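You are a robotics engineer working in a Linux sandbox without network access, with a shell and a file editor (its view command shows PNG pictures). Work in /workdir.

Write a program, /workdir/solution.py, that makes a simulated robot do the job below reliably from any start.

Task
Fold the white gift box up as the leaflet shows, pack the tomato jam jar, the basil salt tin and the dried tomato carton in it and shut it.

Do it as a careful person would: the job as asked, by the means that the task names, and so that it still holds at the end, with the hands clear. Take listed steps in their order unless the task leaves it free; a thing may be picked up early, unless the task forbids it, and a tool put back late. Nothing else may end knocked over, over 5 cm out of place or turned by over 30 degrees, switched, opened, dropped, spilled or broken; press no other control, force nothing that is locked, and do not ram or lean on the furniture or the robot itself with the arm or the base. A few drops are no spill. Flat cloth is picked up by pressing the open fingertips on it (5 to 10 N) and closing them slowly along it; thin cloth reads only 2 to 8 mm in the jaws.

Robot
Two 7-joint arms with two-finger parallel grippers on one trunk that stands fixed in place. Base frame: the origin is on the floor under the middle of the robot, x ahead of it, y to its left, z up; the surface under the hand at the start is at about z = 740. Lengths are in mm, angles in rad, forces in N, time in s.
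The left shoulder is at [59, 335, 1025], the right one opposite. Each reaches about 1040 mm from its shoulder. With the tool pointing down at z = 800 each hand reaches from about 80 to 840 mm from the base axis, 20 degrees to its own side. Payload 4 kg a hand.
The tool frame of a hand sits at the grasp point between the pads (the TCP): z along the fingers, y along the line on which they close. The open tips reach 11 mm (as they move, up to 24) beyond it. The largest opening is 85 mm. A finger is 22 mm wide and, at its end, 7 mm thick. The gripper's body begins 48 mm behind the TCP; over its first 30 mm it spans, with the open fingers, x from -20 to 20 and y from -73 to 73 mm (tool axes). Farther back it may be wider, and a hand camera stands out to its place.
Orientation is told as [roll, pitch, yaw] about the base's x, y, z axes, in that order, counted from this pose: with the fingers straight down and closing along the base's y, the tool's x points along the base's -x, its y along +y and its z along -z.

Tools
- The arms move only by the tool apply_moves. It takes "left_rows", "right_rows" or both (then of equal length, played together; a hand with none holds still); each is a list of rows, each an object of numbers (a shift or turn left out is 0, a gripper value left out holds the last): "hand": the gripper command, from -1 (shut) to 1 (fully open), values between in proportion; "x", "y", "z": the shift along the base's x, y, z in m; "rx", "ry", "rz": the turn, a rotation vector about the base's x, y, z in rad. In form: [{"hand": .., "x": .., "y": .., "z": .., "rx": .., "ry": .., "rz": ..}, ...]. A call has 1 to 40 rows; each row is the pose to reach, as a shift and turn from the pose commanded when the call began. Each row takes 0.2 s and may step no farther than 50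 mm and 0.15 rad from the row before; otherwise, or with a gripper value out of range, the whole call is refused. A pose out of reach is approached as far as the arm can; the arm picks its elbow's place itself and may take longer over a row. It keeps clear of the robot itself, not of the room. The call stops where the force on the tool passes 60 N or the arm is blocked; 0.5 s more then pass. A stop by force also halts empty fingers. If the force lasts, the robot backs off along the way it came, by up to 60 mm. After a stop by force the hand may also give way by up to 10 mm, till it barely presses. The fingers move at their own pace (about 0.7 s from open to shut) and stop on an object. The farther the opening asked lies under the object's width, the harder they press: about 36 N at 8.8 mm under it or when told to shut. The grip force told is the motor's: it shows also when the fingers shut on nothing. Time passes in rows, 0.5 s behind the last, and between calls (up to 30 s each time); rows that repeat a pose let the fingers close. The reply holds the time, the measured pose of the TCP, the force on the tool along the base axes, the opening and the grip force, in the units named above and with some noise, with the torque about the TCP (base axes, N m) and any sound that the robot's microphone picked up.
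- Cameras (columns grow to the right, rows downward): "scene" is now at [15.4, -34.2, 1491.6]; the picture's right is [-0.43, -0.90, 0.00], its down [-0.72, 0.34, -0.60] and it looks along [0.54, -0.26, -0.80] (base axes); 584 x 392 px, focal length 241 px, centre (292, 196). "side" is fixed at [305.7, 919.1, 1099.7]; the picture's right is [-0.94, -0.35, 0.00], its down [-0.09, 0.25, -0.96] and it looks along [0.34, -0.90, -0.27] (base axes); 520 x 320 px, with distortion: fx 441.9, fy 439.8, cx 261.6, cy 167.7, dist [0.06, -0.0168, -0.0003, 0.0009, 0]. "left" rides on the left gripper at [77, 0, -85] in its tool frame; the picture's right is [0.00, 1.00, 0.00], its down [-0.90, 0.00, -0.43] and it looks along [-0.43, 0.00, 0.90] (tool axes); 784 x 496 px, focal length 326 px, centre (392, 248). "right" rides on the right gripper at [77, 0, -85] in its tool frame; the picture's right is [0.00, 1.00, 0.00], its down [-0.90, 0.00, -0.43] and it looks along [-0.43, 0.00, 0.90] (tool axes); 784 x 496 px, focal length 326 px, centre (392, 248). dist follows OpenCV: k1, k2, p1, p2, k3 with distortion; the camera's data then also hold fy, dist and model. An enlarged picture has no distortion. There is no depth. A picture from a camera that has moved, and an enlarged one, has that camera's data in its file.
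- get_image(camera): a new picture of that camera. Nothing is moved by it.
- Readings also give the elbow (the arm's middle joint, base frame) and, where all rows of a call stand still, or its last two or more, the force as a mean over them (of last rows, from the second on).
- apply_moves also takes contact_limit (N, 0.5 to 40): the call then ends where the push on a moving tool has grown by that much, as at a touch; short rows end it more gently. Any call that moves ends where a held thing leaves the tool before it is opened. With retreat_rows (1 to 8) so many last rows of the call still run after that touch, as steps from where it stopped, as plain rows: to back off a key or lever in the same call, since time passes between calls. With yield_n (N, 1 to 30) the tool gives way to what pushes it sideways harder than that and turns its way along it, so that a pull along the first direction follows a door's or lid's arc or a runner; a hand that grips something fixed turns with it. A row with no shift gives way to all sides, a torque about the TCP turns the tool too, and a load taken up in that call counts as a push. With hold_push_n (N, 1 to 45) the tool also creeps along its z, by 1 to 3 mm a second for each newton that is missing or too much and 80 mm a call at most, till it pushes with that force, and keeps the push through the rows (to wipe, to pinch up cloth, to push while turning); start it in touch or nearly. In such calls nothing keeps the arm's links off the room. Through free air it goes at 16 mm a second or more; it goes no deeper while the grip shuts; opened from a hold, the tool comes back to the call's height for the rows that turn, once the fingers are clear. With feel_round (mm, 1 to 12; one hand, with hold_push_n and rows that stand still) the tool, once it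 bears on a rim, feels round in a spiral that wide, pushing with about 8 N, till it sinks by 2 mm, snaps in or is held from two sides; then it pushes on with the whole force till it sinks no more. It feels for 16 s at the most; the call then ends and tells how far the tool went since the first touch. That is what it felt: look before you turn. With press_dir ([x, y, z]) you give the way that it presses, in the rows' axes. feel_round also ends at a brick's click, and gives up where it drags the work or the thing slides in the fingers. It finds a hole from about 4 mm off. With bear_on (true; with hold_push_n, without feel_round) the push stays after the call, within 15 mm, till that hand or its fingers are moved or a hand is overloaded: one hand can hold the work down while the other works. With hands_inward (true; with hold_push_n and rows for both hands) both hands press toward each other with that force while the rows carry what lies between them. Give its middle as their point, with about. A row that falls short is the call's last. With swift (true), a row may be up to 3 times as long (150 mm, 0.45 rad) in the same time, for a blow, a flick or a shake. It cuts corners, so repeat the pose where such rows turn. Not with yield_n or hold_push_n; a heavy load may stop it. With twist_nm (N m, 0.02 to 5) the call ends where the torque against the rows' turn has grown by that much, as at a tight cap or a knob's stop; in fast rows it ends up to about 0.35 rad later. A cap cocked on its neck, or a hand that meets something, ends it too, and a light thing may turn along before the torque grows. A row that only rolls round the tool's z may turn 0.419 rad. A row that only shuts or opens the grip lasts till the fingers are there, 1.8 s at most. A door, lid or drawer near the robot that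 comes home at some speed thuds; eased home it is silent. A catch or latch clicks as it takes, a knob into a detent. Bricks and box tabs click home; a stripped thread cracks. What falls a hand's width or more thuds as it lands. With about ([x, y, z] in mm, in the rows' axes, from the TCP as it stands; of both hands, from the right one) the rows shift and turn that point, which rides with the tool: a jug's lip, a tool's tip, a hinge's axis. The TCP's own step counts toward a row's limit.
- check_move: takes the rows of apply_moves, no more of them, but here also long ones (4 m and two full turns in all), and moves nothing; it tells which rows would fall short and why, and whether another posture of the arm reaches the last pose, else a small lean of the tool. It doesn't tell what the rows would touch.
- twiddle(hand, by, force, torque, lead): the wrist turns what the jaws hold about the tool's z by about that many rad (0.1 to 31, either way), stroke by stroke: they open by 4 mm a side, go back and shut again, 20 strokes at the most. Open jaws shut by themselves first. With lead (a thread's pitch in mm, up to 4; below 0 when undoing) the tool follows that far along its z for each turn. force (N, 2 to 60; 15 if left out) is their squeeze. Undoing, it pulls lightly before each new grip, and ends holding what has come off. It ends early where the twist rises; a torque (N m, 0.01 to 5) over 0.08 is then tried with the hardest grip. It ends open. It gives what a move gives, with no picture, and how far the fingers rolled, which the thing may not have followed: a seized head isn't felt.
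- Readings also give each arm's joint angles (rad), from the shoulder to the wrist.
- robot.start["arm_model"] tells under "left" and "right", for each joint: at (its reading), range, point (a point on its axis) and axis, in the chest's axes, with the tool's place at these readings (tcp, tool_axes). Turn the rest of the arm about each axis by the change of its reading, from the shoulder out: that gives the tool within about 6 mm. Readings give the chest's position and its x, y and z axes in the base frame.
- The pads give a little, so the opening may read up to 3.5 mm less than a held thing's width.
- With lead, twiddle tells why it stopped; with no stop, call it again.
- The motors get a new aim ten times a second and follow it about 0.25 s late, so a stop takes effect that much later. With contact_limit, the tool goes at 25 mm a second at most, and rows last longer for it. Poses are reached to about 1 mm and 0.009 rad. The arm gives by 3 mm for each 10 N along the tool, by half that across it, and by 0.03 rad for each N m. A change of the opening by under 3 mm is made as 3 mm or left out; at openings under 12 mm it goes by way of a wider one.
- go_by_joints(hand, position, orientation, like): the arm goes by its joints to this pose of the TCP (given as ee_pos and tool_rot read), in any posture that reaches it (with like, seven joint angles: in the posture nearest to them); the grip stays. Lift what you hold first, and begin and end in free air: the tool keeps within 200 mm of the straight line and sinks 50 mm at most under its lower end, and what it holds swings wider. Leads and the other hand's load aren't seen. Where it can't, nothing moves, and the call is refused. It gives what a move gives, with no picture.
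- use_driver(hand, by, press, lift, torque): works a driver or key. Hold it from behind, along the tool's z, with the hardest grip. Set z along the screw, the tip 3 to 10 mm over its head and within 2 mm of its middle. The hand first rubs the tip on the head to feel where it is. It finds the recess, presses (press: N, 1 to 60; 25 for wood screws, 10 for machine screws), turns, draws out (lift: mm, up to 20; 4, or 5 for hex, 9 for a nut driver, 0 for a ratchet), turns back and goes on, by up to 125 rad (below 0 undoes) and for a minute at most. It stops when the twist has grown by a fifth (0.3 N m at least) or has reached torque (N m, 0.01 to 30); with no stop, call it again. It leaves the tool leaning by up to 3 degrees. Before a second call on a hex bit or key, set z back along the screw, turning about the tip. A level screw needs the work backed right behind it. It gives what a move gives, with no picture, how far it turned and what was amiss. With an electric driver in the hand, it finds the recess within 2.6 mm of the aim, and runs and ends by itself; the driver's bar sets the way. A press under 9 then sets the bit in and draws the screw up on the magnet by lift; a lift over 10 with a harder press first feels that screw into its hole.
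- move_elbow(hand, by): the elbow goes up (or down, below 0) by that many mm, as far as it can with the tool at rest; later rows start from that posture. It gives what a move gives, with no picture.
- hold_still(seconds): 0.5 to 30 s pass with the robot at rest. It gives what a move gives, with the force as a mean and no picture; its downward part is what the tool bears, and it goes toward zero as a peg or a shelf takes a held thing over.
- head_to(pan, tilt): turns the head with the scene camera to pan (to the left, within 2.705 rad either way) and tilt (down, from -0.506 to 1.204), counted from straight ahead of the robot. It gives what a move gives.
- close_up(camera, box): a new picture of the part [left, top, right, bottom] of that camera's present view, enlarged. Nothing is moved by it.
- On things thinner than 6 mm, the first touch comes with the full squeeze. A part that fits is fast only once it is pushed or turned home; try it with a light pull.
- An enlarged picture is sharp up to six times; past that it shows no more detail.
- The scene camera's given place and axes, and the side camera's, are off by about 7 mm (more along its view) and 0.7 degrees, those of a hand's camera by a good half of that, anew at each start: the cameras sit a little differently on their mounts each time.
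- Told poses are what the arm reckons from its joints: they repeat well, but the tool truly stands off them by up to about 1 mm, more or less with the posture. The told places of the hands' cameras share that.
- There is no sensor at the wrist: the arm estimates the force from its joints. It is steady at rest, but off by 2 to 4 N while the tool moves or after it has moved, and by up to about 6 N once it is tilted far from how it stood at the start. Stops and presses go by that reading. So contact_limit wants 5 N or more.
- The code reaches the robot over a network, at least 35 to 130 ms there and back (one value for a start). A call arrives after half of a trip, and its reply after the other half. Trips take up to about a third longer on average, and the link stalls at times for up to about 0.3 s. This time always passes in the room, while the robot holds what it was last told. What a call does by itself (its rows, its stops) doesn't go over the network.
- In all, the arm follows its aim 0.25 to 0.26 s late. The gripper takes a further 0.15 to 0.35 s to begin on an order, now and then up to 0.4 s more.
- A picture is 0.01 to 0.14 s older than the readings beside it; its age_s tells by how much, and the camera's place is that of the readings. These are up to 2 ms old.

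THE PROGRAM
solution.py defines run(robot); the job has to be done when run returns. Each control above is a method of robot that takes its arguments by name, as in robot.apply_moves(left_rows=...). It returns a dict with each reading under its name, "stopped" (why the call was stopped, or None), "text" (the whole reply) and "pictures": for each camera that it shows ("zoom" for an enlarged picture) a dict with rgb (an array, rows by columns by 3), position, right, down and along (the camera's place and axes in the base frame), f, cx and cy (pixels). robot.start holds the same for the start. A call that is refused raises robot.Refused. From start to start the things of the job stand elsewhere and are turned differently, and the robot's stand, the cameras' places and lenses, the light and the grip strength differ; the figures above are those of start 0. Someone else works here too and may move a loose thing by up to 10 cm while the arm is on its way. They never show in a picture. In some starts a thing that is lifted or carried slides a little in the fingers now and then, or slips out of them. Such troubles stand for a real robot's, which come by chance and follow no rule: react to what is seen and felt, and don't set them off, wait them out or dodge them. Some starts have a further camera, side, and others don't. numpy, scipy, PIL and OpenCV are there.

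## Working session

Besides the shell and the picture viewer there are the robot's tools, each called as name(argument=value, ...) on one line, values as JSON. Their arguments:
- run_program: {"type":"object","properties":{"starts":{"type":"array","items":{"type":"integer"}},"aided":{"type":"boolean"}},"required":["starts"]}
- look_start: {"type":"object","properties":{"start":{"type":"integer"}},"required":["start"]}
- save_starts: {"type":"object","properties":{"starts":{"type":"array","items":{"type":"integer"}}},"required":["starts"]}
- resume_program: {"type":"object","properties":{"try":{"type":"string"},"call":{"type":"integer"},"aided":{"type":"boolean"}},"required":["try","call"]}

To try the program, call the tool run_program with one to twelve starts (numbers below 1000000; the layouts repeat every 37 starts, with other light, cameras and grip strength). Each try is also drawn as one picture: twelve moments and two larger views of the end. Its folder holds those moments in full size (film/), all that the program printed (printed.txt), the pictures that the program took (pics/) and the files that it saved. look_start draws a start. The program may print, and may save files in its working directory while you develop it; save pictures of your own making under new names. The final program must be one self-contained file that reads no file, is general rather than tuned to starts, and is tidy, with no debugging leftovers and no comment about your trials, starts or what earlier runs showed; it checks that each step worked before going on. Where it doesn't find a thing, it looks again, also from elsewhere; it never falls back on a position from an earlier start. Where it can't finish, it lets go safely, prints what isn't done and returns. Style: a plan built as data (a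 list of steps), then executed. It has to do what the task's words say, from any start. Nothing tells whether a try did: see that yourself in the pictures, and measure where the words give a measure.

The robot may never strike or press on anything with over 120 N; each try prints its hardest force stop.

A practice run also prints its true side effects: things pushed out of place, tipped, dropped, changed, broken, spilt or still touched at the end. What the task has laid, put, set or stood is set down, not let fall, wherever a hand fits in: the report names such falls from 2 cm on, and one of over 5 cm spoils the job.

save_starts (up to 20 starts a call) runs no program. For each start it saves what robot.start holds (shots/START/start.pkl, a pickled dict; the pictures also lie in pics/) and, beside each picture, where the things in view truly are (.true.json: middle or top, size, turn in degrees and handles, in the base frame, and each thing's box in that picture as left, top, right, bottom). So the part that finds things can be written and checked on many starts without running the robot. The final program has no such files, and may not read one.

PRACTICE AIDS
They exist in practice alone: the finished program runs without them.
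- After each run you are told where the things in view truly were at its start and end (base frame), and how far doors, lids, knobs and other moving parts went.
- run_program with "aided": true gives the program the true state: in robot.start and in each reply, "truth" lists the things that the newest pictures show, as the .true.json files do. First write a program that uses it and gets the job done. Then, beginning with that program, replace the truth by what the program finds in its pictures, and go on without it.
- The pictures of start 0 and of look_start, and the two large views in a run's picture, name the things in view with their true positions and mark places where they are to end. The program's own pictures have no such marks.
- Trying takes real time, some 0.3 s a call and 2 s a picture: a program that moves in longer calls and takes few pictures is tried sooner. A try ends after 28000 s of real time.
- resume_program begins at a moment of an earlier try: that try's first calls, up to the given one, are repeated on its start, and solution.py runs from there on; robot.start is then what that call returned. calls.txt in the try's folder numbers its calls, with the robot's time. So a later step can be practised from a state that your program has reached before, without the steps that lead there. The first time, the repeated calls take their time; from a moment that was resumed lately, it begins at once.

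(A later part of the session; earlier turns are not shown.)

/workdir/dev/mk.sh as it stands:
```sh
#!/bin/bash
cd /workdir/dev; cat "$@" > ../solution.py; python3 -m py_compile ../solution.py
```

```bash
cd /workdir/src; cat e_arms.py f_job.py
```

```text
# ---------------------------------------------------------------- the arms

TIP = 24.0
DOWN = np.diag([-1.0, 1.0, -1.0])
CAMERA_BACK, CAMERA_FRONT, CAMERA_OUT = 0, 180, 270
FACE = -11.0


class Pose(NamedTuple):
    at: np.ndarray
    axes: np.ndarray
    opening: float = 0.0

    def shifted(self, by):
        return self._replace(at=self.at + by)


def finger(box, u, v, w, spin, lean_u=0.0, lean_v=0.0, opening=0.0, edge=0.0, depth=TIP):
    """The tool with its tip at (u, v, w) and its top leaning toward +u and +v.

    Spin 0 has the camera on the lid's side and 270 toward +u. With edge=FACE it is the tip's
    edge on the side away from the camera that lies at the point.
    """
    axes = turn("z", box.yaw) @ turn("x", -lean_v) @ turn("y", lean_u) @ turn("z", spin - 90) @ DOWN
    return Pose(box.at(u, v, w) - axes @ vec(edge, 0, depth), axes, opening)


def lean_and_heading(hand, axes):
    """Split an orientation into a lean and a turn about the vertical, within the span that the wrist allows."""
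    upright = Rotation.align_vectors([[0, 0, -1]], [axes[:, 2]])[0]
    x = upright.apply(axes[:, 0])
    s = SIGN[hand]
    return -upright.as_rotvec(), s * (wrap(s * math.degrees(math.atan2(-x[1], -x[0])) - 135) + 135)


def turning(hand, a, b, count=4):
    """Poses from a to b that keep the wrist off its stop."""
    (lean_a, head_a), (lean_b, head_b) = lean_and_heading(hand, a.axes), lean_and_heading(hand, b.axes)
    return [Pose(a.at + k * (b.at - a.at), Rotation.from_rotvec(lean_a + k * (lean_b - lean_a)).as_matrix()
                 @ turn("z", head_a + k * (head_b - head_a)) @ DOWN, b.opening) for k in np.arange(1, count + 1) / count]


class Arms:
    """Moves the hands along lists of poses and keeps track of what they were last told."""

    def __init__(self, robot):
        self.robot, self.state = robot, robot.start
        self.aim = {hand: self.pose(hand) for hand in HANDS}

    def pose(self, hand):
        axes = Rotation.from_euler("xyz", self.state[f"{hand}_tool_rot"]).as_matrix() @ DOWN
        return Pose(vec(*self.state[f"{hand}_ee_pos"]), axes, min(85.0, self.state[f"{hand}_opening"]))

    def lag(self, hand):
        """How far the hand is held off its aim; the arm is a spring, so this tells the push."""
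        return self.pose(hand).at - self.aim[hand].at

    def call(self, name, **arguments):
        try:
            self.state = getattr(self.robot, name)(**arguments)
        except self.robot.Refused as refusal:
            raise Stuck(f"{name} was refused: {refusal}")

    def aim_where_it_is(self, hands):
        for hand in hands:
            self.aim[hand] = self.pose(hand)._replace(opening=self.aim[hand].opening)

    def rows(self, paths, step, swing):
        """Both hands' paths, cut into equally many rows of at most step mm and swing rad."""
        rows = {hand: [self.aim[hand]] for hand in paths}
        for i in range(max(map(len, paths.values()))):
            legs = {}
            for hand, path in paths.items():
                a, b = rows[hand][-1], path[min(i, len(path) - 1)]
                legs[hand] = a, b, Rotation.from_matrix(b.axes @ a.axes.T).as_rotvec()
            need = max(max(np.linalg.norm(b.at - a.at) / step, np.linalg.norm(spin) / swing, 0.01 * abs(b.opening - a.opening))
                       for a, b, spin in legs.values())
            count = math.ceil(need - 1e-3)
            for hand, (a, b, spin) in legs.items():
                rows[hand] += [Pose(a.at + k * (b.at - a.at), Rotation.from_rotvec(k * spin).as_matrix() @ a.axes, b.opening)
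                               for k in np.arange(1, count + 1) / max(count, 1)]
        return rows

    def move(self, paths, step=30.0, swing=0.12, wait=1, **options):
        rows = {hand: poses[1:] + poses[-1:] * wait for hand, poses in self.rows(paths, step, swing).items()}
        for first in range(0, max(map(len, rows.values())), 40):
            batch = {hand: poses[first:first + 40] for hand, poses in rows.items()}
            self.call("apply_moves", **options,
                      **{f"{hand}_rows": [self.row(hand, pose) for pose in poses] for hand, poses in batch.items()})
            self.aim.update({hand: poses[-1] for hand, poses in batch.items()})
            short = [line for line in self.state["text"].splitlines() if "out of reach" in line]
            if self.state["stopped"] or short:
                self.aim_where_it_is(HANDS if "commanded pose is now the measured" in self.state["text"] else paths)
                raise Stuck(self.state["stopped"] or short[0])

    def row(self, hand, pose):
        aim = self.aim[hand]
        values = (pose.opening / 42.5 - 1, *(pose.at - aim.at) / 1000, *Rotation.from_matrix(pose.axes @ aim.axes.T).as_rotvec())
        return dict(zip(("hand", "x", "y", "z", "rx", "ry", "rz"), map(float, values)))

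    def go(self, hand, *poses, **how):
        self.move({hand: poses}, **how)

    def travel(self, goals, height=110):
        """Up, across and down. Two hands that have far to turn do it apart, each on its own side."""
        ends = {}
        for hand, goal in goals.items():
            top = max(TABLE + TIP + height, goal.at[2])
            ends[hand] = [pose.shifted(vec(0, 0, max(0, top - pose.at[2]))) for pose in (self.aim[hand], goal)]
        far = any(abs(lean_and_heading(hand, a.axes)[1] - lean_and_heading(hand, b.axes)[1]) > 60 for hand, (a, b) in ends.items())
        middle = np.mean([pose.at[1] for pair in ends.values() for pose in pair])
        paths = {}
        for hand, pair in ends.items():
            s = SIGN[hand]
            apart = [pose.shifted(vec(0, s * max(0, 160 - s * (pose.at[1] - middle)), 0)) for pose in pair]
            a, b = apart if far and len(goals) == 2 else pair
            paths[hand] = [pair[0], a, *turning(hand, a, b), pair[1], goals[hand]]
        self.move(paths, step=40, swing=0.145)

    def raise_elbow(self):
        """Keep the right elbow up, where it is clear of the side wall."""
        if self.state["right_elbow"][1] < -300:
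            self.call("move_elbow", hand="right", by=150)

    def back_off(self):
        """Let go of any card and draw both hands back along their fingers, clear of the work."""
        self.move({hand: [aim._replace(opening=max(aim.opening, 12))] for hand, aim in self.aim.items()}, wait=3)
        self.move({hand: [aim.shifted(self.lag(hand) - 50 * aim.axes[:, 2] * (aim.at[2] < TABLE + 220))]
                   for hand, aim in self.aim.items()}, step=10, wait=2)
        self.aim_where_it_is(HANDS)


# ---------------------------------------------------------------- what is known of the work

class Job:
    def __init__(self, robot):
        self.robot, self.arms = robot, Arms(robot)
        self.mounts = {camera: np.zeros(6) for camera in (*HANDS, "scene")}
        self.box = Box(580, 60, 50)
        self.found = self.calibrated = False
        self.places = {}
        self.packed = {}
        self.lane = 170.0
        self.table_edge = None
        self.drag_gain = 1.15

    def view(self, camera):
        return View(camera, self.robot.get_image(camera=camera)["pictures"][camera], self.mounts[camera])

    def clear_height(self):
        """A height at which a fingertip passes over the box."""
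        placed = self.box.placings()
        return 45 - TABLE + max((PANELS[name].corners @ r.T + t)[:, 2].max() for name, (r, t) in placed.items())

    def travel(self, **goals):
        self.arms.travel(goals, max(100, self.clear_height()))

    def views_of_box(self, nudge=0):
        """Both hands' pictures of the box, taken from above its two sides."""
        x, y, _ = self.box.at(0, 55, 0)
        over = Box(np.clip(x + nudge, 380, 600), np.clip(y, -60, 220), 90)
        self.travel(**{hand: finger(over, s * 80, 0, 150, s * CAMERA_OUT, s * 15) for hand, s in SIGN.items()})
        self.arms.raise_elbow()
        return [self.view(hand) for hand in HANDS]

    def look(self, expected=None):
        """Bring the box's place and folds up to date; search more widely and from elsewhere if it isn't where it was."""
        for nudge in (0, -60, 60):
            views = self.views_of_box(nudge)
            box = read_box(self.box, views, expected or {})
            if not self.trusts(box, views):
                starts = search_box(self.box.folded(expected or {}), views, 140, 48)
                box = max((read_box(replace(start, folds=self.box.folds), views, expected or {}) for start in starts),
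                          key=lambda fitted: fit_score(fitted, views))
            if self.trusts(box, views):
                self.box = box
                return
        raise Stuck("the box can't be made out")

    def trusts(self, box, views):
        met, shown = agreement(box, views, within=1.5 if self.calibrated else 3)
        return met > max(60, 0.5 * shown)

    def note_goods(self, views):
        for good in GOODS:
            places = [place for place in (find_good(good, view) for view in views) if place is not None]
            if places:
                self.places[good] = places[0]
```

```bash
cd /workdir/src; cat g_fold.py
```

```text
# ---------------------------------------------------------------- steps: getting the blank into place

FRONT_WORK_X, LID_WORK_X = 485.0, 520.0


def survey(job):
    """Find the blank and the goods, and bring both arms into a posture in which the wrists turn freely."""
    arms = job.arms
    views = [job.view(camera) for camera in (*HANDS, "scene")]
    for hand, s in SIGN.items():
        arms.call("go_by_joints", hand=hand, position=[430, s * 250, 1000], orientation=[0, 0, math.pi],
                  like=[-0.1, 0.4, -0.5, 1.6, 0.2, 1.2, -0.3] if hand == "left" else [0.2, 0.4, 0, 1.6, 0, 1.2, 0])
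        arms.aim_where_it_is([hand])
    arms.call("head_to", pan=-0.05, tilt=0.9)
    views.append(job.view("scene"))
    job.note_goods(views)
    job.box = search_box(Box(580, 60, 50), views[:3], 200, 180)[0]
    job.box = fit_box(job.box, views[:3], {}, calibrate=True)
    job.look()
    job.found = True
    beside = [place[1] + good.length / 2 + (185 if place[0] < 680 else 120) for good, place in job.places.items()]
    job.lane = float(np.clip(max(beside, default=200), 170, 215))


def drag_cost(job, way):
    """How near the blank comes to the goods and to the things at the back and left, on a way through these places."""
    rim = np.concatenate([panel.corners + k * (np.roll(panel.corners, -1, 0) - panel.corners)
                          for panel in PANELS.values() for k in (0, 0.25, 0.5, 0.75)])
    places = [a + k * (b - a) for a, b in zip(way, way[1:]) for k in np.linspace(0, 1, 9)]
    rims = np.array([(rim @ turn("z", yaw).T)[:, :2] + (x, y) for x, y, yaw in places])
    room = [max(700, rims[0, :, 0].max()) - rims[..., 0].max(), max(530, rims[0, :, 1].max()) - rims[..., 1].max()]
    for good, place in job.places.items():
        gaps = np.linalg.norm(rims - place[:2], axis=-1).min(1) - good.length / 2
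        room.append(gaps.min() - min(30, gaps[0]))
    return -np.minimum(room, 0).sum() + 0.02 * sum(np.linalg.norm((b - a) * (1, 1, 2)) for a, b in zip(way, way[1:]))


def drag_blank(job):
    """Slide and turn the blank under two fingertips, one stretch of the way to the work place."""
    box = job.box
    here, goal = vec(box.x, box.y, 90 + wrap(box.yaw - 90)), vec(FRONT_WORK_X, job.lane, 90)
    ways = [[here, here + (goal - here) * (kx, ky, kt) + (0, dy, 0), goal]
            for kx in (0, 0.5, 1) for ky, dy in ((0.5, 0), (1, 0), (1, 50)) for kt in (0, 0.3, 0.6, 1)]
    way = min([[here, goal]] + ways, key=lambda way: drag_cost(job, way) + 0.5 * len(way))
    stretch = (way[1] - here) * job.drag_gain
    stretch *= min(1, 60 / max(abs(stretch[2]), 1))

    def fingers(w, *ks):
        spots = [Box(box.x + k * stretch[0], box.y + k * stretch[1], 90 + (k - 0.5) * stretch[2]) for k in ks]
        return {hand: [finger(spot, s * 105, 0, w, s * 245, s * 12) for spot in spots] for hand, s in SIGN.items()}

    job.travel(**{hand: poses[0] for hand, poses in fingers(14, 0).items()})
    job.arms.move(fingers(-1, 0), step=4)
    job.arms.move(fingers(-1, *np.linspace(0, 1, 9)), step=10, swing=0.06)
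    job.arms.move(fingers(14, 1), step=8, wait=0)
    job.box = Box(*(here + stretch / job.drag_gain))
    job.look()


def blank_in_place(job):
    return abs(job.box.x - FRONT_WORK_X) < 18 and abs(job.box.y - job.lane - 5) < 18 and abs(wrap(job.box.yaw - 90)) < 5


def calibrate(job):
    """Find how the hand cameras sit on their mounts, from pictures of the flat blank taken from three sides."""
    views = []
    for spin, v, lean_v in ((CAMERA_FRONT, 140, -10), (CAMERA_BACK, -60, 10)):
        job.travel(**{hand: finger(job.box, s * 160, v, 160, spin, s * 15, lean_v) for hand, s in SIGN.items()})
        views += [job.view(hand) for hand in HANDS]
    views += job.views_of_box()
    box = fit_box(job.box, views, {}, calibrate=True, rounds=ROUNDS[:1] + ROUNDS)
    job.calibrated = all(met > 0.6 * shown for met, shown in (agreement(box, [view]) for view in views))
    if job.calibrated:
        job.box = box
    else:
        job.look()


# ---------------------------------------------------------------- steps: folding

def holder(box, hand, u, v, w, lean):
    """A fingertip on the card, leaning to its own side to leave room for the other hand."""
    return finger(box, u, v, w, SIGN[hand] * CAMERA_OUT, SIGN[hand] * lean)


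def lift_edge(job, hand, edge, crease, length, fold, preload):
    """Press a fingertip against a panel's cut edge and carry it up round the crease.

    edge(a, w) is the pose with the fingertip a out from the box's middle and w high.
    Returns how far out the crease was felt to lie.
    """
    arms = job.arms
    out = edge(1, 0).at - edge(0, 0).at
    if fold > 35:
        arms.go(hand, edge(crease + length + 9, 14), edge(crease + 20, 24), step=6)
        return crease
    fold = fold if fold > 4 else 0
    low = (length - preload) * sin(fold) + 1 if fold else -4
    arms.go(hand, edge(crease + length + 9, length * sin(fold) if fold else low), step=6)
    arms.go(hand, edge(crease + length * cos(fold) - 1, length * sin(fold) if fold else low),
            edge(crease + (length - preload) * cos(fold), low), step=5)
    missed = (arms.lag(hand) @ out) / cos(fold) - preload + 1
    if abs(missed) > 10:
        raise Stuck("the panel's edge wasn't felt")
    crease, radius = crease + missed, length - preload - 1
    arms.go(hand, edge(crease + radius * cos(fold), low),
            *[edge(crease + radius * cos(a), 1 + radius * sin(a)) for a in np.arange(fold, 57, 4)], step=3, wait=0)
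    if np.linalg.norm(arms.lag(hand)) < 4:
        raise Stuck("the fingertip slipped off the panel's edge")
    return crease


def bend_over(job, hand, edge, crease, length, low):
    """Push a raised panel right over, so that it springs back to stand upright."""
    def path(*points):
        return [edge(crease + a * length / 48, w * length / 48 if w > 0 else w, 0) for a, w in points]

    job.arms.go(hand, *path((8, 31), (-3, 34), (-19, 30), (-31, 18), (-35, low)), step=5, wait=2)
    job.arms.go(hand, *path((-31, 25), (-7, 38), (24, 38)), step=8)


def fold_up(job, hand, name, crease, length, v, hold_u, hold_lean, low):
    """Fold a side or a wing upright with the hand on its side, while the other holds the card down."""
    box, s, other = job.box, SIGN[hand], OTHER[hand]

    def edge(a, w, lean=-5):
        return finger(box, s * a, v, w, s * CAMERA_OUT, s * lean, edge=FACE)

    job.travel(**{hand: edge(crease + length + 9, 12), other: holder(box, other, s * hold_u, v, 12, hold_lean)})
    job.arms.go(other, holder(box, other, s * hold_u, v, -13, hold_lean), step=6)
    crease = lift_edge(job, hand, edge, crease, length, box.folds[name], preload=7 + length / 4.8)
    bend_over(job, hand, edge, crease, length, low)


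def fold_side(job, hand):
    fold_up(job, hand, f"{hand} side", 86.5, 48.1, 0, hold_u=0, hold_lean=25, low=2)


def fold_wing(job, hand):
    fold_up(job, hand, f"{hand} wing", 82, 39.5, 215, hold_u=8, hold_lean=20, low=-6)


def fold_ear(job, hand, end, over):
    """Sweep an ear of a raised side inward, past square; end is -1 at the front and 1 at the back."""
    box, s, other = job.box, SIGN[hand], OTHER[hand]

    def behind(angle, gap=0):
        off = 1.5 + gap + 11 * abs(cos(angle)) + 10 * abs(sin(angle))
        u, v = 86.5 - 38 * sin(angle) + off * cos(angle), 78.3 + 38 * cos(angle) + off * sin(angle)
        return finger(box, s * u, end * v, 20, s * CAMERA_OUT)

    job.travel(**{hand: behind(0, gap=42), other: holder(box, other, 0, -end * 20, 12, 20)})
    job.arms.go(other, holder(box, other, 0, -end * 20, -4, 20), step=5)
    job.arms.go(hand, *map(behind, np.linspace(0, over, 18)), step=8, wait=2)
    job.arms.go(hand, *map(behind, np.linspace(over, 60, 8)), step=12)


def front_finger(box, out, w, lean=0):
    return finger(box, 0, -out, w, CAMERA_FRONT, lean_v=lean, edge=FACE)


def inner_finger(box, v, w):
    return finger(box, 0, v, w, CAMERA_BACK, -8, 28, edge=FACE)


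def roll_front(job):
    """Raise the front wall, then roll the inner wall over the ears until its tabs click into the slots."""
    arms, box = job.arms, job.box
    outer, inner = partial(front_finger, box), partial(inner_finger, box)
    job.travel(left=outer(195, 25, 4), right=inner(25, 25))
    arms.go("right", inner(25, -2), step=6)
    if box.folds["wall top"] + box.folds["inner wall"] < 15:
        arms.go("left", outer(190, -7, 4), step=5)
        arms.go("left", outer(168, -7, 4), step=4)
        arms.go("left", *[outer(133 + 32 * cos(a), 1 + 32 * sin(a), 4) for a in range(0, 61, 5)], outer(135, 33, 4), step=3, wait=0)
        arms.go("left", outer(152, 52, 4), outer(188, 40), step=10, wait=0)
    arms.go("left", outer(188, 10), step=10, wait=0)
    arms.go("left", outer(150, 18), outer(128, 21), step=5, wait=0)
    box = job.box = fit_box(box, [job.view("right")], {})
    outer, inner = partial(front_finger, box), partial(inner_finger, box)
    arms.go("left", *[outer(81.5 + 49 * cos(a), 1.5 + 49 * sin(a), -0.4 * max(0, a - 50)) for a in range(30, 96, 5)], step=5, wait=0)
    arms.go("left", outer(73, 45, -22), step=4)
    arms.go("right", inner(25, 30), inner(0, 80), inner(-44, 74), step=12)
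    for a in range(0, 81, 20):
        arms.go("right", inner(-77 + 30 * cos(a), 52 - 30 * sin(a)), step=4, wait=0)
        if arms.lag("right")[2] > 20:
            raise Stuck("the inner wall doesn't give")
    arms.go("right", inner(-76, 20), step=3)
    arms.go("right", inner(-81, 20), step=3)
    arms.go("right", inner(-86, 20), step=3)
    arms.go("left", outer(68, 34, -22), step=4, wait=2)
    arms.go("right", inner(-40, 25), inner(-10, 90), step=12)
    arms.go("left", outer(85, 110, -22), step=10)


def find_table_edge(job):
    """Feel, beside the lid, how near to the robot the table still bears a fingertip."""
    for x in range(225, 400, 25):
        spot = Box(x, job.box.y - 175, 90)
        if x == 225:
            job.travel(right=finger(spot, 0, 0, 12, -CAMERA_OUT, -10))
        job.arms.go("right", finger(spot, 0, 0, 12, -CAMERA_OUT, -10), finger(spot, 0, 0, -6, -CAMERA_OUT, -10), step=6, wait=2)
        borne = job.arms.lag("right")[2] > 3
        job.arms.go("right", finger(spot, 0, 0, 12, -CAMERA_OUT, -10), step=9, wait=0)
        if borne:
            job.table_edge = x
            return


def flap_work_x(job):
    return job.table_edge + 345


def shift_tray(job, to_x):
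    """Take the tray by its front wall and move it along the table."""
    arms, box, goal = job.arms, job.box, Box(to_x(job), job.lane, 90)

    def wall(place, w, opening):
        return finger(place, 0, -78.1, w, CAMERA_OUT, 10, opening=opening)

    job.travel(left=wall(box, 70, 36), right=finger(box, -220, 60, 150, -CAMERA_OUT, -15))
    arms.go("left", wall(box, 24, 36), wall(box, 24, 0), step=12, wait=4)
    if not 6 < arms.pose("left").opening < 15:
        raise Stuck("the front wall isn't between the fingers")
    arms.go("left", wall(box, 26, 0), wall(goal, 26, 0), wall(goal, 24, 0), step=12, swing=0.05)
    job.box = replace(goal, folds=box.folds)
    arms.go("left", wall(goal, 24, 30), wait=3)
    arms.go("left", wall(goal, 80, 30), step=20, wait=0)


def tray_at(job, to_x):
    return abs(job.box.x - to_x(job)) < 12 and abs(job.box.y - job.lane) < 20 and abs(wrap(job.box.yaw - 90)) < 5


def fold_flap(job, over=105):
    """Crease the lid's flap only part way: what spring is left in it holds the shut lid."""
    arms, box = job.arms, job.box

    def edge(a, w, lean=-5):
        return finger(box, 0, a, w, CAMERA_BACK, -12, lean, edge=FACE)

    def hold(w):
        return finger(box, 0, 185, w, CAMERA_FRONT, 12, -20)

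    def arc(angle):
        return edge(crease + 30 * cos(angle), 1.5 + 30 * sin(angle), 0)

    job.travel(left=hold(12), right=edge(331, 12))
    arms.go("left", hold(-12), step=6)
    crease = lift_edge(job, "right", edge, 282.6, 39, box.folds["flap"], preload=15)
    arms.go("right", *map(arc, np.linspace(75, over, 6)), step=5, wait=2)
    _, v, w = (arms.pose("right").at - edge(crease, 1.5, 0).at) @ turn("z", box.yaw)
    arms.go("right", arc(2 * over - math.degrees(math.atan2(w, v))))
    arms.go("right", arc(over), arc(90), edge(crease + 32, 32, 0), step=8)


def under_lid(box, wall, lid, out, lean, back=0):
    """The right fingers against the lid's outer face, out from its crease, with the back wall and lid at these folds."""
    slope = wall + lid
    v, w = 81.5 + 48 * cos(wall) + out * cos(slope) + 1.5 * sin(slope), 1.5 + 48 * sin(wall) + out * sin(slope) - 1.5 * cos(slope)
    return finger(box, 0, v, w, CAMERA_BACK, -15, lean, edge=FACE, depth=TIP - back)


def shovel_up(box, start):
    """The way on which the right fingers slide under the lid's end and push the back wall upright."""
    return ([under_lid(box, start, 0, 160, 15 + max(0, start - 10) / 2, 14)]
            + [under_lid(box, wall, 4, 154, 10 + wall / 2, 14) for wall in (14, 20, 30, 40, 50) if wall > start + 3]
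            + [under_lid(box, wall, 7, out, 35) for wall, out in ((55, 136), (65, 130), (75, 125), (85, 125), (90, 125))])


def raise_back(job):
    """Break the back wall's crease by swinging the lid on a wing, then push the wall upright."""
    arms, box = job.arms, job.box

    def hold(w):
        return finger(box, -5, 5, w, CAMERA_FRONT, 18, -14)

    def wing(w, opening, swung=0):
        pose = finger(box, -82 + 0.07 * w, 215, w, CAMERA_BACK, 4, 20, opening)
        crease, swing = box.at(0, 81.5, 1.5), turn(turn("z", box.yaw)[:, 0], swung)
        return Pose(crease + swing @ (pose.at - crease), swing @ pose.axes, opening)

    rest = box.folds["back wall"]
    job.travel(left=hold(14), right=wing(60, 36, rest))
    arms.go("left", hold(-6), step=6)
    arms.go("right", wing(14, 36, rest), wing(14, 0, rest), step=12, wait=4)
    if arms.pose("right").opening < 1.5:
        raise Stuck("the wing isn't between the fingers")
    arms.go("right", *[wing(14, 0, a) for a in (*np.linspace(rest, 48, 9), 34, 20)], step=10)
    arms.go("right", wing(14, 36, 20), wait=3)
    arms.go("right", wing(75, 36, 20), step=20, wait=0)
    arms.travel({"right": under_lid(box, 6, 0, 180, 15, 14)}, height=120)
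    arms.go("right", *shovel_up(box, 8), under_lid(box, 90, 12, 125, 35), step=12, wait=2)
    arms.go("right", under_lid(box, 70, 7, 130, 35), under_lid(box, 50, 7, 140, 35), under_lid(box, 36, 2, 154, 30, 14),
            under_lid(box, 30, 0, 160, 25, 14), under_lid(box, 30, 0, 200, 25, 14), step=20)
    job.box = box.folded({"back wall": 36})


def shut_lid(job):
    """The right hand swings the lid over; the left holds the tray and tucks the flap in behind the front wall."""
    arms, box = job.arms, job.box
    rest = box.folds["back wall"]

    def on_lid(lid, out, sink, lean):
        v, w = 81.5 - out * sin(lid) + (1.5 - sink) * cos(lid), 49.4 + out * cos(lid) + (1.5 - sink) * sin(lid)
        return finger(box, 0, v, w, CAMERA_BACK, -12, lean, edge=FACE if lean <= 90 - lid else -FACE, depth=TIP + 1.4)

    def at_wall(v, w, lean):
        return finger(box, 0, v, w, CAMERA_FRONT, 12, -lean, edge=FACE)

    job.travel(left=at_wall(-70, 68, 24), right=under_lid(box, rest - 8, 0, 195, 25, 14))
    arms.go("left", at_wall(-70, 57, 24), at_wall(-66, 45, 24), step=6)
    arms.go("right", *shovel_up(box, rest - 6), step=12)
    arms.go("right", on_lid(25, 115, 1, 35), on_lid(40, 90, 1, 30), on_lid(50, 60, 2, 25), on_lid(54, 40, 2, 20), step=10)
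    arms.go("left", at_wall(-72, 63, 24), at_wall(-115, 80, 8), step=12)
    arms.go("right", on_lid(66, 40, 2, 15), step=4)
    arms.go("left", at_wall(-94, 79, 8), at_wall(-87, 68, 8), at_wall(-78, 60, 8), at_wall(-69, 56, 8), step=4, wait=2)
    arms.go("left", at_wall(-68, 42, 8), step=5)
    arms.go("right", on_lid(66, 40, 0, 15), on_lid(67, 110, 0, 20), step=12)
    arms.go("right", on_lid(76, 92, 2, 16), on_lid(81, 92, 2, 16), step=5, wait=2)
    arms.go("left", at_wall(-70, 55, 8), at_wall(-105, 62, 8), step=6)
    arms.go("right", on_lid(90, 100, 2.5, 10), step=4, wait=2)
    arms.go("right", on_lid(90, 100, -10, 10), on_lid(90, -100, -170, 10), step=15)
```

```bash
cd /workdir/src; cat h_pack.py i_plan.py z_dbg.py
```

```text
# ---------------------------------------------------------------- steps: packing

SHOULDER = vec(59, -335, 1025)
WRIST, REACH = 309.5, 716.0
STEEPEST_IN_BOX = 30


class Grip(NamedTuple):
    """How the right hand takes a good: leaning back from the direction yaw, with the fingers closing across it."""
    good: Good
    yaw: float
    lean: float
    width: float

    def pose(self, x, y, yaw, lift, spread):
        """The hand with the good's foot at (x, y), lift above the table, and the fingers spread wider than the good."""
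        tip = max(5 + 11 * sin(self.lean), self.good.height - 22)
        return finger(Box(x, y, yaw), 0, 0, tip + lift, CAMERA_OUT, -self.lean, opening=min(85, self.width + spread), depth=22)

    def over(self, place):
        pose = self.pose(*place[:2], self.yaw, 0, 24)
        return pose.shifted(-100 * pose.axes[:, 2])

    def fits_box(self):
        return self.width == self.good.width and self.lean <= STEEPEST_IN_BOX


def choose_grip(job, good, place):
    """The most upright grip that the arm reaches, with the open fingers clear of the other goods."""
    away = math.degrees(math.atan2(place[1] - SHOULDER[1], place[0] - SHOULDER[0]))
    if good.length > good.width:
        ways = [(away + wrap(place[2] + quarter - away, 180), width) for quarter, width in ((0, good.width), (90, good.length))]
    else:
        ways = [(away + off, good.width) for off in range(-60, 81, 20)]

    def cost(grip):
        pose = grip.pose(*place[:2], grip.yaw, 0, 24)
        if max(np.linalg.norm(pose.at + vec(0, 0, up) - WRIST * pose.axes[:, 2] - SHOULDER) for up in (0, 65)) > REACH:
            return math.inf
        fingers = [pose.at[:2] + s * (pose.opening / 2 + 6) * pose.axes[:2, 1] for s in (1, -1)]
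        gap = min([np.linalg.norm(f - there[:2]) - other.length / 2 - 14 for other, there in job.places.items()
                   if other is not good for f in fingers] + [15])
        return grip.lean + 0.05 * abs(grip.yaw - away - 20) - 4 * gap + 100 * (not grip.fits_box())

    grip = min((Grip(good, yaw, lean, width) for yaw, width in ways for lean in range(15, 61, 3)), key=cost)
    if cost(grip) == math.inf:
        raise Stuck(f"the {good.name} is out of reach")
    return grip


def hunt(job, good):
    """Look for a good that isn't where it was: with the head, and with the right hand from several places."""
    for x, y in ((480, -160), (700, -160), (420, 40), (640, 100)):
        job.arms.travel({"right": finger(Box(x, y, 20), 0, 0, 210, CAMERA_OUT, -25, opening=60)}, job.clear_height())
        job.arms.raise_elbow()
        for camera in ("right", "scene", "left"):
            place = find_good(good, job.view(camera))
            if place is not None:
                return place
    raise Stuck(f"the {good.name} is nowhere to be seen")


def pick(job, good):
    """Hover over the good until the picture shows it right under the fingers, then take it."""
    arms = job.arms
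    place = job.places.pop(good, None)
    for _ in range(5):
        if place is None:
            place = hunt(job, good)
        grip = choose_grip(job, good, place)
        arms.travel({"right": grip.over(place)}, job.clear_height() if arms.aim["right"].at[1] > job.box.y - 130 else 70)
        arms.raise_elbow()
        before, place = place, find_good(good, job.view("right"))
        if place is not None and np.linalg.norm((place - before)[:2]) < 20:
            break
    else:
        raise Stuck(f"the {good.name} doesn't stay in view")
    job.places[good] = place
    grip = grip._replace(yaw=grip.yaw + (wrap(place[2] - grip.yaw, 90) if good.length > good.width else 0))
    down = grip.pose(*place[:2], grip.yaw, 0, 24)
    arms.go("right", down.shifted(-48 * down.axes[:, 2]), step=25, wait=0)
    arms.go("right", down, step=5, contact_limit=10)
    arms.go("right", grip.pose(*place[:2], grip.yaw, 0, -4), wait=4)
    check_hold(job, grip)
    return grip, place


def check_hold(job, grip):
    if not -3 < job.arms.pose("right").opening - grip.width < 4:
        raise Stuck(f"the {grip.good.name} isn't between the fingers")


def carry(job, grip, place, goal, floor, lift):
    """Carry the held good at this lift, set it down at goal on floor and let go."""
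    arms = job.arms
    up, across = grip.pose(*place[:2], grip.yaw, lift, -4), grip.pose(*goal, lift, -4)
    arms.go("right", up, step=15, wait=0)
    check_hold(job, grip)
    arms.go("right", *turning("right", up, across), step=25)
    check_hold(job, grip)
    arms.go("right", grip.pose(*goal, floor + 12, -4), step=12, wait=0)
    arms.go("right", grip.pose(*goal, floor, -4), step=4)
    down = grip.pose(*goal, floor, 9)
    arms.go("right", down, wait=3)
    arms.go("right", down.shifted(-50 * down.axes[:, 2]), down.shifted(-50 * down.axes[:, 2] + vec(0, 0, 60)), step=20)


def free_spot(job, good):
    """A place on the table within easy reach, as far as can be from the other goods and the box."""
    others = [place[:2] for other, place in job.places.items() if other is not good] + [vec(job.box.x, job.box.y - 90)]
    spots = [vec(x, y) for x in (520, 600, 680) for y in (-240, -160, -80)]
    return max(spots, key=lambda spot: min(min(np.linalg.norm(spot - other), 140) for other in others) + spot[0] / 100)


def pack(job, good):
    job.travel(left=finger(job.box, 250, 20, 170, CAMERA_OUT, 15))
    grip, place = pick(job, good)
    if not grip.fits_box():
        goal = vec(*free_spot(job, good), 25 if grip.width == good.width else -65)
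        carry(job, grip, place, goal, 0, 45)
        job.places[good] = vec(*goal[:2], 25)
        grip, place = pick(job, good)
    carry(job, grip, place, vec(*job.box.at(*good.spot, 0)[:2], job.box.yaw), CARD, 62)
    place = find_good(good, job.view("right"), TABLE + CARD)
    if place is not None and np.linalg.norm(job.box.local(vec(*place[:2], TABLE))[:2] - good.spot) < 12:
        job.packed[good] = place
        del job.places[good]
    else:
        job.places[good] = place


# ---------------------------------------------------------------- the plan

class Step(NamedTuple):
    """act is tried until done holds. After each try the box is looked at, unless expected (the folds it should leave) is None."""
    name: str
    act: Callable
    done: Callable
    expected: dict = None
    tries: int = 3


def folds_within(ranges):
    return lambda job: all(low <= job.box.folds[name] <= high for name, (low, high) in ranges.items())


def side_step(hand):
    return Step(f"fold up the {hand} side", partial(fold_side, hand=hand), folds_within({f"{hand} side": (68, 105)}),
                {f"{hand} side": 81, f"{hand} front ear": -30, f"{hand} back ear": -30})


def ear_step(hand, end, over):
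    name = f"{hand} {'front' if end < 0 else 'back'} ear"
    return Step(f"fold in the {name}", partial(fold_ear, hand=hand, end=end, over=over), folds_within({name: (72, 110)}), {name: 90})


def wing_step(hand):
    name = f"{hand} wing"
    return Step(f"crease the {name}", partial(fold_wing, hand=hand), folds_within({name: (84, 110)}), {name: 92})


def shift_step(name, to_x):
    return Step(name, partial(shift_tray, to_x=to_x), partial(tray_at, to_x=to_x), {})


LOCKED = {"front wall": 90, "wall top": 78, "inner wall": 101, "left side": 90, "right side": 90,
          "left front ear": 90, "right front ear": 90}
SHUT = {"back wall": 89, "lid": 91, "flap": 88}

PLAN = [
    Step("find the blank", survey, lambda job: job.found),
    Step("slide the blank to the work place", drag_blank, blank_in_place, tries=9),
    Step("check the hand cameras", calibrate, lambda job: job.calibrated),
    *[side_step(hand) for hand in HANDS],
    *[ear_step(hand, -1, 168) for hand in HANDS],
    Step("roll the front wall in", roll_front,
         lambda job: job.box.folds["front wall"] > 82 and job.box.folds["wall top"] + job.box.folds["inner wall"] > 165, LOCKED),
    *[ear_step(hand, 1, 175) for hand in HANDS],
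    Step("find the table's edge", find_table_edge, lambda job: job.table_edge is not None),
    shift_step("bring the lid onto the table", flap_work_x),
    *[wing_step(hand) for hand in HANDS],
    Step("crease the flap", fold_flap, folds_within({"flap": (40, 100)}), {"flap": 50}),
    Step("fold up the back wall", raise_back, folds_within({"back wall": (24, 95)}), {"back wall": 36, "lid": 0}),
    shift_step("bring the tray near", lambda job: LID_WORK_X),
    *[Step(f"pack the {good.name}", partial(pack, good=good), lambda job, good=good: good in job.packed, {}, 4) for good in GOODS],
    Step("shut the lid", shut_lid, folds_within({"back wall": (82, 98), "lid": (86, 100)}), SHUT),
]


def carry_out(job, step):
    for _ in range(step.tries):
        if step.done(job):
            break
        expected = step.expected
        try:
            step.act(job)
        except Stuck as trouble:
            print(f"{step.name}: {trouble}")
            job.arms.back_off()
            expected = expected or ({} if job.found else None)
        if expected is not None:
            job.look(expected)
    return step.done(job)


def run(robot):
    job = Job(robot)
    for index, step in enumerate(PLAN):
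        try:
            done = carry_out(job, step)
        except Stuck as trouble:
            print(f"{step.name}: {trouble}")
            done = False
        if not done:
            print("Not done:", "; ".join(left.name for left in PLAN[index:]))
            return
    print("The box is folded, packed and shut.")


# ================= DEBUG LAYER =================
import pickle, time, sys
ABBR = {"left side": "LS", "right side": "RS", "left front ear": "LFE", "right front ear": "RFE", "left back ear": "LBE", "right back ear": "RBE", "front wall": "FW", "wall top": "WT", "inner wall": "IW", "back wall": "BW", "lid": "LID", "flap": "FL", "left wing": "LW", "right wing": "RW"}
DBG = {"folds": dict.fromkeys(CREASES, 0.0), "pose": None, "log": [], "shown": dict.fromkeys(CREASES, 0.0), "job": None, "n": 0, "goods": {}}
LOGF = open("moves.txt", "w", buffering=1)
def _mine(n):
    n = n.replace("white gift box ", "").replace("lid wing", "wing").replace("lid flap", "flap")
    return n.replace("left", "R#").replace("right", "left").replace("R#", "right")
def _truth(r):
    for t in r.get("truth") or []:
        if t["name"] == "white gift box": DBG["pose"] = (*t["centre"][:2], t["yaw"], t["tilt"])
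        elif "now" in t: DBG["folds"][_mine(t["name"])] = t["now"]
        elif "gift" not in t["name"] and "centre" in t: DBG["goods"][t["name"]] = (*t["centre"], t.get("yaw"), t.get("tilt"))
class Spy:
    def __init__(self, robot): self.r, self.start, self.Refused = robot, robot.start, robot.Refused
    def __getattr__(self, name):
        def f(**kw):
            r = getattr(self.r, name)(**kw); _truth(r); DBG["n"] += 1
            if name == "get_image": DBG["log"].append(("pic", DBG["n"], kw["camera"], DBG["pose"], dict(DBG["folds"]), dict(DBG["goods"])))
            if "time_s" in r: DBG["t"] = r["time_s"]; DBG["r"] = r
            return r
        return f
def _line(arms, tag):
    r = arms.state; box = DBG["job"].box
    s = f"{DBG['n']} t={r['time_s']} {tag}"
    for h in HANDS:
        p = arms.pose(h); f = vec(*r[h + "_contact_force"]) @ turn("z", box.yaw)
        s += f" {h[0].upper()}{np.round(box.local(p.at + p.axes[:, 2] * TIP), 1).tolist()} e{np.linalg.norm(arms.lag(h)):.1f} f{np.round(f).astype(int).tolist()}" + (f" o{p.opening:.1f}" if p.opening > 1 else "")
    s += f" elb{r['right_elbow'][1]:.0f}"
    if DBG["pose"]: s += " box%.0f,%.0f,%.0f,%.0f" % DBG["pose"]
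    for n in CREASES:
        if abs(DBG["folds"][n] - DBG["shown"][n]) >= 1.5: s += f" {ABBR[n]}={DBG['folds'][n]:.0f}"; DBG["shown"][n] = DBG["folds"][n]
    extra = [l[:200] for l in r["text"].split("\n") if not any(l.startswith(k) for k in ("time_s", "left_", "right_", "chest", "head", "stops so far", "left joints", "right joints"))]
    print(s.replace(", ", ","), *extra, file=LOGF)
    if any("heard" not in e for e in extra): print("  !", DBG["n"], tag, *extra)
_move = Arms.move
def _m(self, *a, **k):
    f = sys._getframe(1)
    while f.f_code.co_name in ("go", "travel"): f = f.f_back
    try: _move(self, *a, **k)
    finally: _line(self, f"{f.f_code.co_name}:{f.f_lineno}")
Arms.move = _m
_look = Job.look
def _l(self, expected=None):
    before, t0 = self.box, time.process_time()
    try: _look(self, expected)
    finally: DBG["log"].append(("look", DBG["n"], (before.x, before.y, before.yaw, before.folds), expected, {k: v.copy() for k, v in self.mounts.items()}))
    b = self.box; s = f"  look {b.x:.0f},{b.y:.0f},{b.yaw:.1f} " + " ".join(f"{ABBR[n]}={b.folds[n]:.0f}" for n in expected or {})
    if DBG["pose"]:
        s += f" err {b.x - DBG['pose'][0]:.1f},{b.y - DBG['pose'][1]:.1f},{wrap(b.yaw - DBG['pose'][2]):.1f}"
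        bad = {n: DBG["folds"][n] for n in CREASES if abs(b.folds[n] - DBG["folds"][n]) > 5}
        s += "".join(f" {ABBR[n]}:{b.folds[n]:.0f}!{v:.0f}" for n, v in bad.items())
        if OVERRIDE: self.box = b.folded(bad)
    print(s, file=LOGF)
    DBG["last"] = s
Job.look = _l
_carry = carry_out
def carry_out(job, step):
    DBG["job"] = job; DBG["last"] = ""; n0 = DBG["n"]; count = [0]
    print("==", step.name, file=LOGF)
    def act(j): count[0] += 1; step.act(j)
    try: return _carry(job, step._replace(act=act))
    finally:
        print(f"{DBG['n']} t={DBG.get('t', 0):.0f} {step.name[-18:]} x{count[0]}{DBG['last']}")
        state = {k: v for k, v in job.__dict__.items() if k not in ("robot", "arms", "box", "places", "packed")}
        state.update(box=(job.box.x, job.box.y, job.box.yaw, job.box.folds), places={g.name: p for g, p in job.places.items()}, packed={g.name: p for g, p in job.packed.items()},
                     aim={h: tuple(p) for h, p in job.arms.aim.items()})
        DBG["log"].append(("step", DBG["n"], step.name, pickle.loads(pickle.dumps(state))))
        pickle.dump(DBG["log"], open("log.pkl", "wb"))
_run = run
def run(robot):
    global PLAN
    _truth(robot.start)
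    if RESUME:
        state, name = RESUME
        init = Job.__init__
        def patched(self, robot):
            init(self, robot); s = dict(state)
            self.box = Box(*s.pop("box")); by = {g.name: g for g in GOODS}
            self.places = {by[k]: v for k, v in s.pop("places").items()}; self.packed = {by[k]: v for k, v in s.pop("packed").items()}
            self.arms.aim = {h: Pose(*p) for h, p in s.pop("aim").items()}; self.__dict__.update(s)
            DBG["folds"].update(self.box.folds); DBG["shown"].update(self.box.folds)
        Job.__init__ = patched
        PLAN = PLAN[[s.name for s in PLAN].index(name) + 1:]
    if UNTIL: PLAN = PLAN[:[s.name for s in PLAN].index(UNTIL) + 1]
    _run(Spy(robot))
OVERRIDE, RESUME, UNTIL = True, None, None
```

```bash
cd /workdir/src; cat mk.sh; cat d_goods.py; ls ../runs | tail -5; ls ../runs/050_start4; sed -n '/roll the front/,$p' ../runs/050_start4/moves.txt | head -40
```

```text
#!/bin/bash
# mk.sh final | mk.sh dbg [python line to append] | mk.sh res RUN CALL [python line]
cd /workdir/src; cat [a-i]_*.py > ../solution.py
if [ "$1" != final ]; then cat z_dbg.py >> ../solution.py; fi
if [ "$1" = dbg ]; then echo "$2" >> ../solution.py; fi
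if [ "$1" = res ]; then python3 - "$2" "$3" >> ../solution.py <<'P'
import pickle,sys,glob,base64
log=pickle.load(open(glob.glob(f'/workdir/runs/{sys.argv[1]}_*/log.pkl')[0],'rb'))
e=[e for e in log if e[0]=='step' and e[1]==int(sys.argv[2])][0]
print(f"import base64\nRESUME = pickle.loads(base64.b64decode({base64.b64encode(pickle.dumps((e[3],e[2])))!r}))\nDBG['n'] = {e[1]}")
P
echo "$4" >> ../solution.py; fi
python3 -m py_compile ../solution.py; python3 -m pyflakes ../solution.py 2>/dev/null | head


# ---------------------------------------------------------------- the goods

def drum(radius, low, high):
    return vec(*[(radius * cos(a), radius * sin(a), z) for a in range(0, 360, 15) for z in (low, high)])


def ramp(values, zero, one):
    return np.clip((values - zero) / (one - zero), 0, 1)


@dataclass(eq=False)
class Good:
    """A thing to pack. Its solid is the part that has its colour, told by how much greener and bluer it is than the table."""
    name: str
    width: float
    length: float
    height: float
    solid: np.ndarray
    colour: Callable
    spot: tuple


TIN = Good("basil salt tin", 51, 51, 26, drum(25.5, 0, 26),
           lambda green, blue: 0.6 * ramp(green, 0.08, 0.2) + 0.4 * ramp(green, 0.28, 0.38), (-36, -17))
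JAR = Good("tomato jam jar", 43, 43, 39, drum(20, 33, 39),
           lambda green, blue: ramp(blue, -0.05, -0.19) * ramp(blue, -0.55, -0.42) * ramp(green, -0.1, -0.03), (36, -17))
CARTON = Good("dried tomato carton", 42, 70, 26, vec(*[(x, y, z) for x in (-35, 35) for y in (-21, 21) for z in (0, 26)]),
              lambda green, blue: ramp(blue, -0.3, -0.5) * ramp(green, -0.3, -0.15), (0, 46))
GOODS = (TIN, JAR, CARTON)


def colour_layer(good, view):
    tint = view.tint - view.wood
    wood = ((np.abs(tint) < (0.08, 0.12)).all(-1) & view.free).astype(np.float32)
    tint = tint - cv2.blur(tint * wood[..., None], (91, 91)) / (cv2.blur(wood, (91, 91))[..., None] + 0.02)
    return (good.colour(tint[..., 0], tint[..., 1]) * view.free).astype(np.float32)


def slide_silhouette(good, view, layer, place, floor):
    """Shift the good's silhouette over the picture to where its colour fills it and ends at it."""
    middle = vec(place[0], place[1], floor + good.solid[:, 2].mean())
    pixel = view.project(middle)
    corners = view.project(good.solid @ turn("z", place[2]).T + vec(place[0], place[1], floor)) - pixel
    size = np.abs(corners).max()
    half, slack, band = int(1.3 * size) + 3, int(size) + 2, 2 * max(2, round(size / 7)) + 1
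    solid = np.zeros((2 * half + 1,) * 2, np.uint8)
    cv2.fillConvexPoly(solid, cv2.convexHull(np.round((corners + half) * 16).astype(np.int32)), 1, shift=4)
    disc = cv2.getStructuringElement(cv2.MORPH_ELLIPSE, (band, band))
    rim, around = solid - cv2.erode(solid, disc), cv2.dilate(solid, disc) - solid
    stencil = (0.6 * rim / rim.sum() + 0.4 * solid / solid.sum() - around / around.sum()).astype(np.float32)
    patch = cv2.getRectSubPix(layer, (2 * (half + slack) + 1,) * 2, tuple(pixel))
    _, score, _, shift = cv2.minMaxLoc(cv2.matchTemplate(patch, stencil, cv2.TM_CCORR))
    return score, vec(*view.on_level(pixel + shift - slack, middle[2])[:2], place[2])


def find_good(good, view, floor=TABLE):
    """Where the picture shows the good standing upright, as (x, y, yaw), or None."""
    layer = colour_layer(good, view)
    _, _, stats, centres = cv2.connectedComponentsWithStats((cv2.blur(layer, (2, 2)) > 0.8).astype(np.uint8))
    best, place = 0.42, None
    for area, centre in zip(stats[1:, cv2.CC_STAT_AREA], centres[1:]):
        x, y, z = seed = view.on_level(centre, floor + good.solid[:, 2].mean())
        scale = (seed - view.eye()) @ view.axes[2] / view.f
        if not (scale > 0.2 and 250 < x < 1080 and -470 < y < 450 and 80 < area * scale ** 2 < 15000):
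            continue
        tried = vec(x, y, 0)
        for turns in (range(0, 180, 12), range(-9, 10, 3)) if good.length > good.width else ([0], [0]):
            score, tried = max((slide_silhouette(good, view, layer, tried + vec(0, 0, a), floor) for a in turns), key=lambda r: r[0])
        if score > best:
            best, place = score, tried
    return place
046_start4
047_start4
048_start4
049_start4
050_start4
calls.txt
film
film.png
log.pkl
moves.txt
pics
printed.txt
solution.py
== roll the front wall in
69 t=171.2 roll_front:770 L[0.2,-205.5,24.7] e1.2 f[-1,-1,-1] R[0.8,35.5,19.8] e1.2 f[2,0,1] elb-68 box492,169,87,0
70 t=173.1 roll_front:771 L[0.0,-205.5,25.5] e0.5 f[-1,-1,0] R[1.5,34.0,7.4] e14.6 f[-5,3,22] elb-60 box493,170,87,0
71 t=175.3 roll_front:773 L[0.6,-202.3,0.8] e7.1 f[0,1,10] R[1.8,33.9,7.4] e14.6 f[-4,3,21] elb-60 box493,170,87,0
72 t=177.2 roll_front:774 L[1.0,-191.4,1.0] e13.8 f[2,-16,4] R[3.8,37.1,7.4] e15.1 f[-4,7,22] elb-59 box490,172,87,0
73 t=181.8 roll_front:775 L[0.5,-148.0,34.8] e2.2 f[0,-4,1] R[5.4,39.0,7.5] e16.1 f[-3,9,22] elb-59 box486,173,87,0 FW=9 WT=16 IW=59 LBE=-32
74 t=183.8 roll_front:776 L[-0.1,-198.7,40.2] e0.5 f[-1,0,-1] R[5.6,38.7,7.5] e16.0 f[-3,8,22] elb-58 box486,173,87,0 FW=0 WT=4 IW=28
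75 t=185.0 roll_front:777 L[0.2,-198.9,10.0] e0.2 f[-1,0,0] R[5.6,38.6,7.5] e16.0 f[-2,8,22] elb-58 box486,173,87,0
76 t=188.1 roll_front:778 L[0.3,-142.2,23.1] e3.6 f[0,-7,0] R[5.7,38.2,7.3] e15.8 f[-2,8,22] elb-58 box486,173,87,0 FW=10 WT=16 IW=64
78 t=191.9 roll_front:781 L[-0.2,-91.6,54.4] e8.4 f[1,-4,10] R[2.9,43.4,7.3] e15.8 f[-2,7,21] elb-58 box487,173,87,0 FW=66 WT=19 IW=70
79 t=193.1 roll_front:782 L[0.0,-89.1,53.7] e14.1 f[1,-6,18] R[2.9,43.4,7.3] e15.8 f[-2,7,21] elb-58 box487,173,87,0 FW=68
80 t=196.2 roll_front:783 L[-0.1,-89.3,53.7] e14.2 f[1,-6,18] R[0.9,-34.2,69.8] e1.4 f[0,1,1] elb-100 box486,173,87,0
81 t=198.2 roll_front:785 L[-0.1,-89.3,53.6] e14.1 f[0,-6,18] R[0.9,-36.8,47.8] e1.5 f[2,1,3] elb-91 box486,173,87,0
82 t=199.3 roll_front:785 L[-0.1,-89.3,53.6] e14.1 f[1,-6,18] R[0.4,-38.5,36.7] e0.9 f[2,1,2] elb-87 box486,173,87,0
83 t=200.5 roll_front:785 L[-0.1,-89.3,53.6] e14.1 f[0,-6,18] R[0.4,-44.7,28.4] e1.1 f[2,1,2] elb-85 box486,173,87,0
84 t=201.7 roll_front:785 L[-0.1,-89.3,53.6] e14.1 f[1,-6,18] R[-0.3,-52.3,21.1] e0.3 f[1,2,2] elb-85 box486,173,87,0
85 t=202.9 roll_front:785 L[-0.3,-91.9,53.0] e14.8 f[0,-11,15] R[2.1,-57.8,17.9] e4.8 f[0,7,3] elb-84 box486,173,87,0 FW=65 WT=21 IW=73
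86 t=204.1 roll_front:788 L[-0.0,-90.1,48.5] e10.1 f[0,-9,8] R[2.3,-60.6,15.4] e6.1 f[0,9,5] elb-85 box472,174,87,0 FW=51 WT=23
87 t=205.3 roll_front:789 L[0.2,-91.1,48.0] e10.4 f[0,-11,7] R[2.3,-61.3,15.3] e10.1 f[-3,15,6] elb-86 box472,174,87,0
88 t=206.5 roll_front:790 L[1.1,-91.3,47.8] e10.5 f[0,-11,6] R[3.6,-63.9,14.8] e12.7 f[-2,17,6] elb-87 box473,175,87,0 FW=45 WT=29
89 t=208.2 roll_front:791 L[0.5,-87.9,38.0] e12.4 f[0,-14,7] R[4.4,-67.1,15.5] e10.0 f[1,12,3] elb-87 box456,177,86,0 FW=23 WT=40 IW=64 LS=80 RS=80
90 t=211.1 roll_front:792 L[-0.2,-78.5,29.7] e0.3 f[0,0,1] R[0.1,-0.2,85.5] e0.7 f[1,2,0] elb-100 box430,180,85,0 FW=29 WT=18 IW=41 RFE=76
91 t=213.4 roll_front:793 L[0.2,-95.0,105.8] e0.3 f[-1,0,-1] R[0.0,-0.4,85.2] e0.4 f[1,2,0] elb-100 box430,180,85,0
93 t=223.8 views_of_box:572 L[79.0,63.5,149.8] e0.6 f[1,0,0] R[-78.5,46.8,150.0] e1.0 f[1,0,1] elb-137 box430,180,85,0 RBE=-31
  look 430,181,85.1 FW=64 WT=5 IW=6 LS=81 RS=80 LFE=83 RFE=75 err 0.2,0.8,0.1 FW:64!29 WT:5!18 IW:6!41
97 t=260.1 roll_front:770 L[-0.1,-205.9,25.3] e0.5 f[1,0,0] R[0.9,35.2,20.0] e1.0 f[1,0,1] elb-47 box429,179,85,0
98 t=261.9 roll_front:771 L[-0.3,-205.6,25.9] e0.5 f[1,1,0] R[1.8,34.3,7.3] e14.5 f[-6,4,25] elb-39 box430,180,85,0
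99 t=262.9 roll_front:777 L[-0.7,-198.8,10.6] e1.0 f[-1,0,0] R[1.9,34.2,7.3] e14.5 f[-5,4,25] elb-39 box430,180,85,0
100 t=266.1 roll_front:778 L[-0.4,-138.8,21.5] e0.8 f[0,-1,0] R[2.2,34.1,7.3] e14.5 f[-5,4,25] elb-39 box430,180,85,0 FW=36
102 t=270.0 roll_front:781 L[0.3,-91.0,47.5] e3.3 f[0,-6,0] R[4.1,34.1,7.2] e14.5 f[-3,3,24] elb-39 box430,181,85,0 FW=93 LFE=108 RFE=108
103 t=271.2 roll_front:782 L[0.1,-88.6,45.3] e6.8 f[0,-9,7] R[5.0,34.7,7.4] e14.9 f[-2,3,24] elb-39 box429,181,85,0 LFE=127 LBE=-30 RFE=126 RBE=-33
104 t=274.4 roll_front:783 L[-0.4,-85.1,45.0] e4.6 f[1,-2,8] R[0.3,-34.2,69.2] e0.5 f[1,3,2] elb-83 box421,182,84,0 FW=89 WT=14 IW=34 LFE=90 RFE=90 RBE=-29
105 t=276.2 roll_front:785 L[-0.4,-85.0,45.1] e4.6 f[1,-2,9] R[0.7,-37.1,47.1] e0.8 f[1,1,2] elb-73 box421,182,84,0
106 t=277.4 roll_front:785 L[-0.4,-85.0,45.1] e4.6 f[1,-2,8] R[1.1,-38.2,36.4] e1.5 f[1,1,3] elb-68 box421,182,84,0
107 t=278.6 roll_front:785 L[-0.4,-84.9,45.1] e4.5 f[1,-2,8] R[0.4,-43.9,27.7] e0.6 f[1,2,2] elb-66 box421,182,84,0
108 t=279.9 roll_front:785 L[-0.4,-84.9,45.1] e4.5 f[1,-2,8] R[1.0,-52.2,21.1] e1.1 f[2,3,3] elb-64 box421,182,84,0
109 t=281.1 roll_front:785 L[-0.3,-85.7,45.0] e4.8 f[0,-3,8] R[1.6,-61.7,17.8] e1.8 f[2,4,2] elb-65 box421,182,85,0 WT=11 IW=30
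110 t=282.4 roll_front:788 L[-0.1,-86.2,44.9] e5.0 f[0,-4,7] R[1.4,-62.3,16.7] e4.7 f[1,8,5] elb-65 box421,182,85,0
111 t=283.6 roll_front:789 L[-0.0,-87.3,45.1] e5.8 f[0,-6,7] R[1.9,-63.1,16.2] e8.4 f[0,13,6] elb-66 box421,182,85,0 FW=86
112 t=284.7 roll_front:790 L[0.5,-88.8,45.3] e7.0 f[1,-8,6] R[2.9,-66.4,16.1] e10.3 f[0,16,6] elb-67 box426,182,85,0 FW=90 WT=10 IW=28
```

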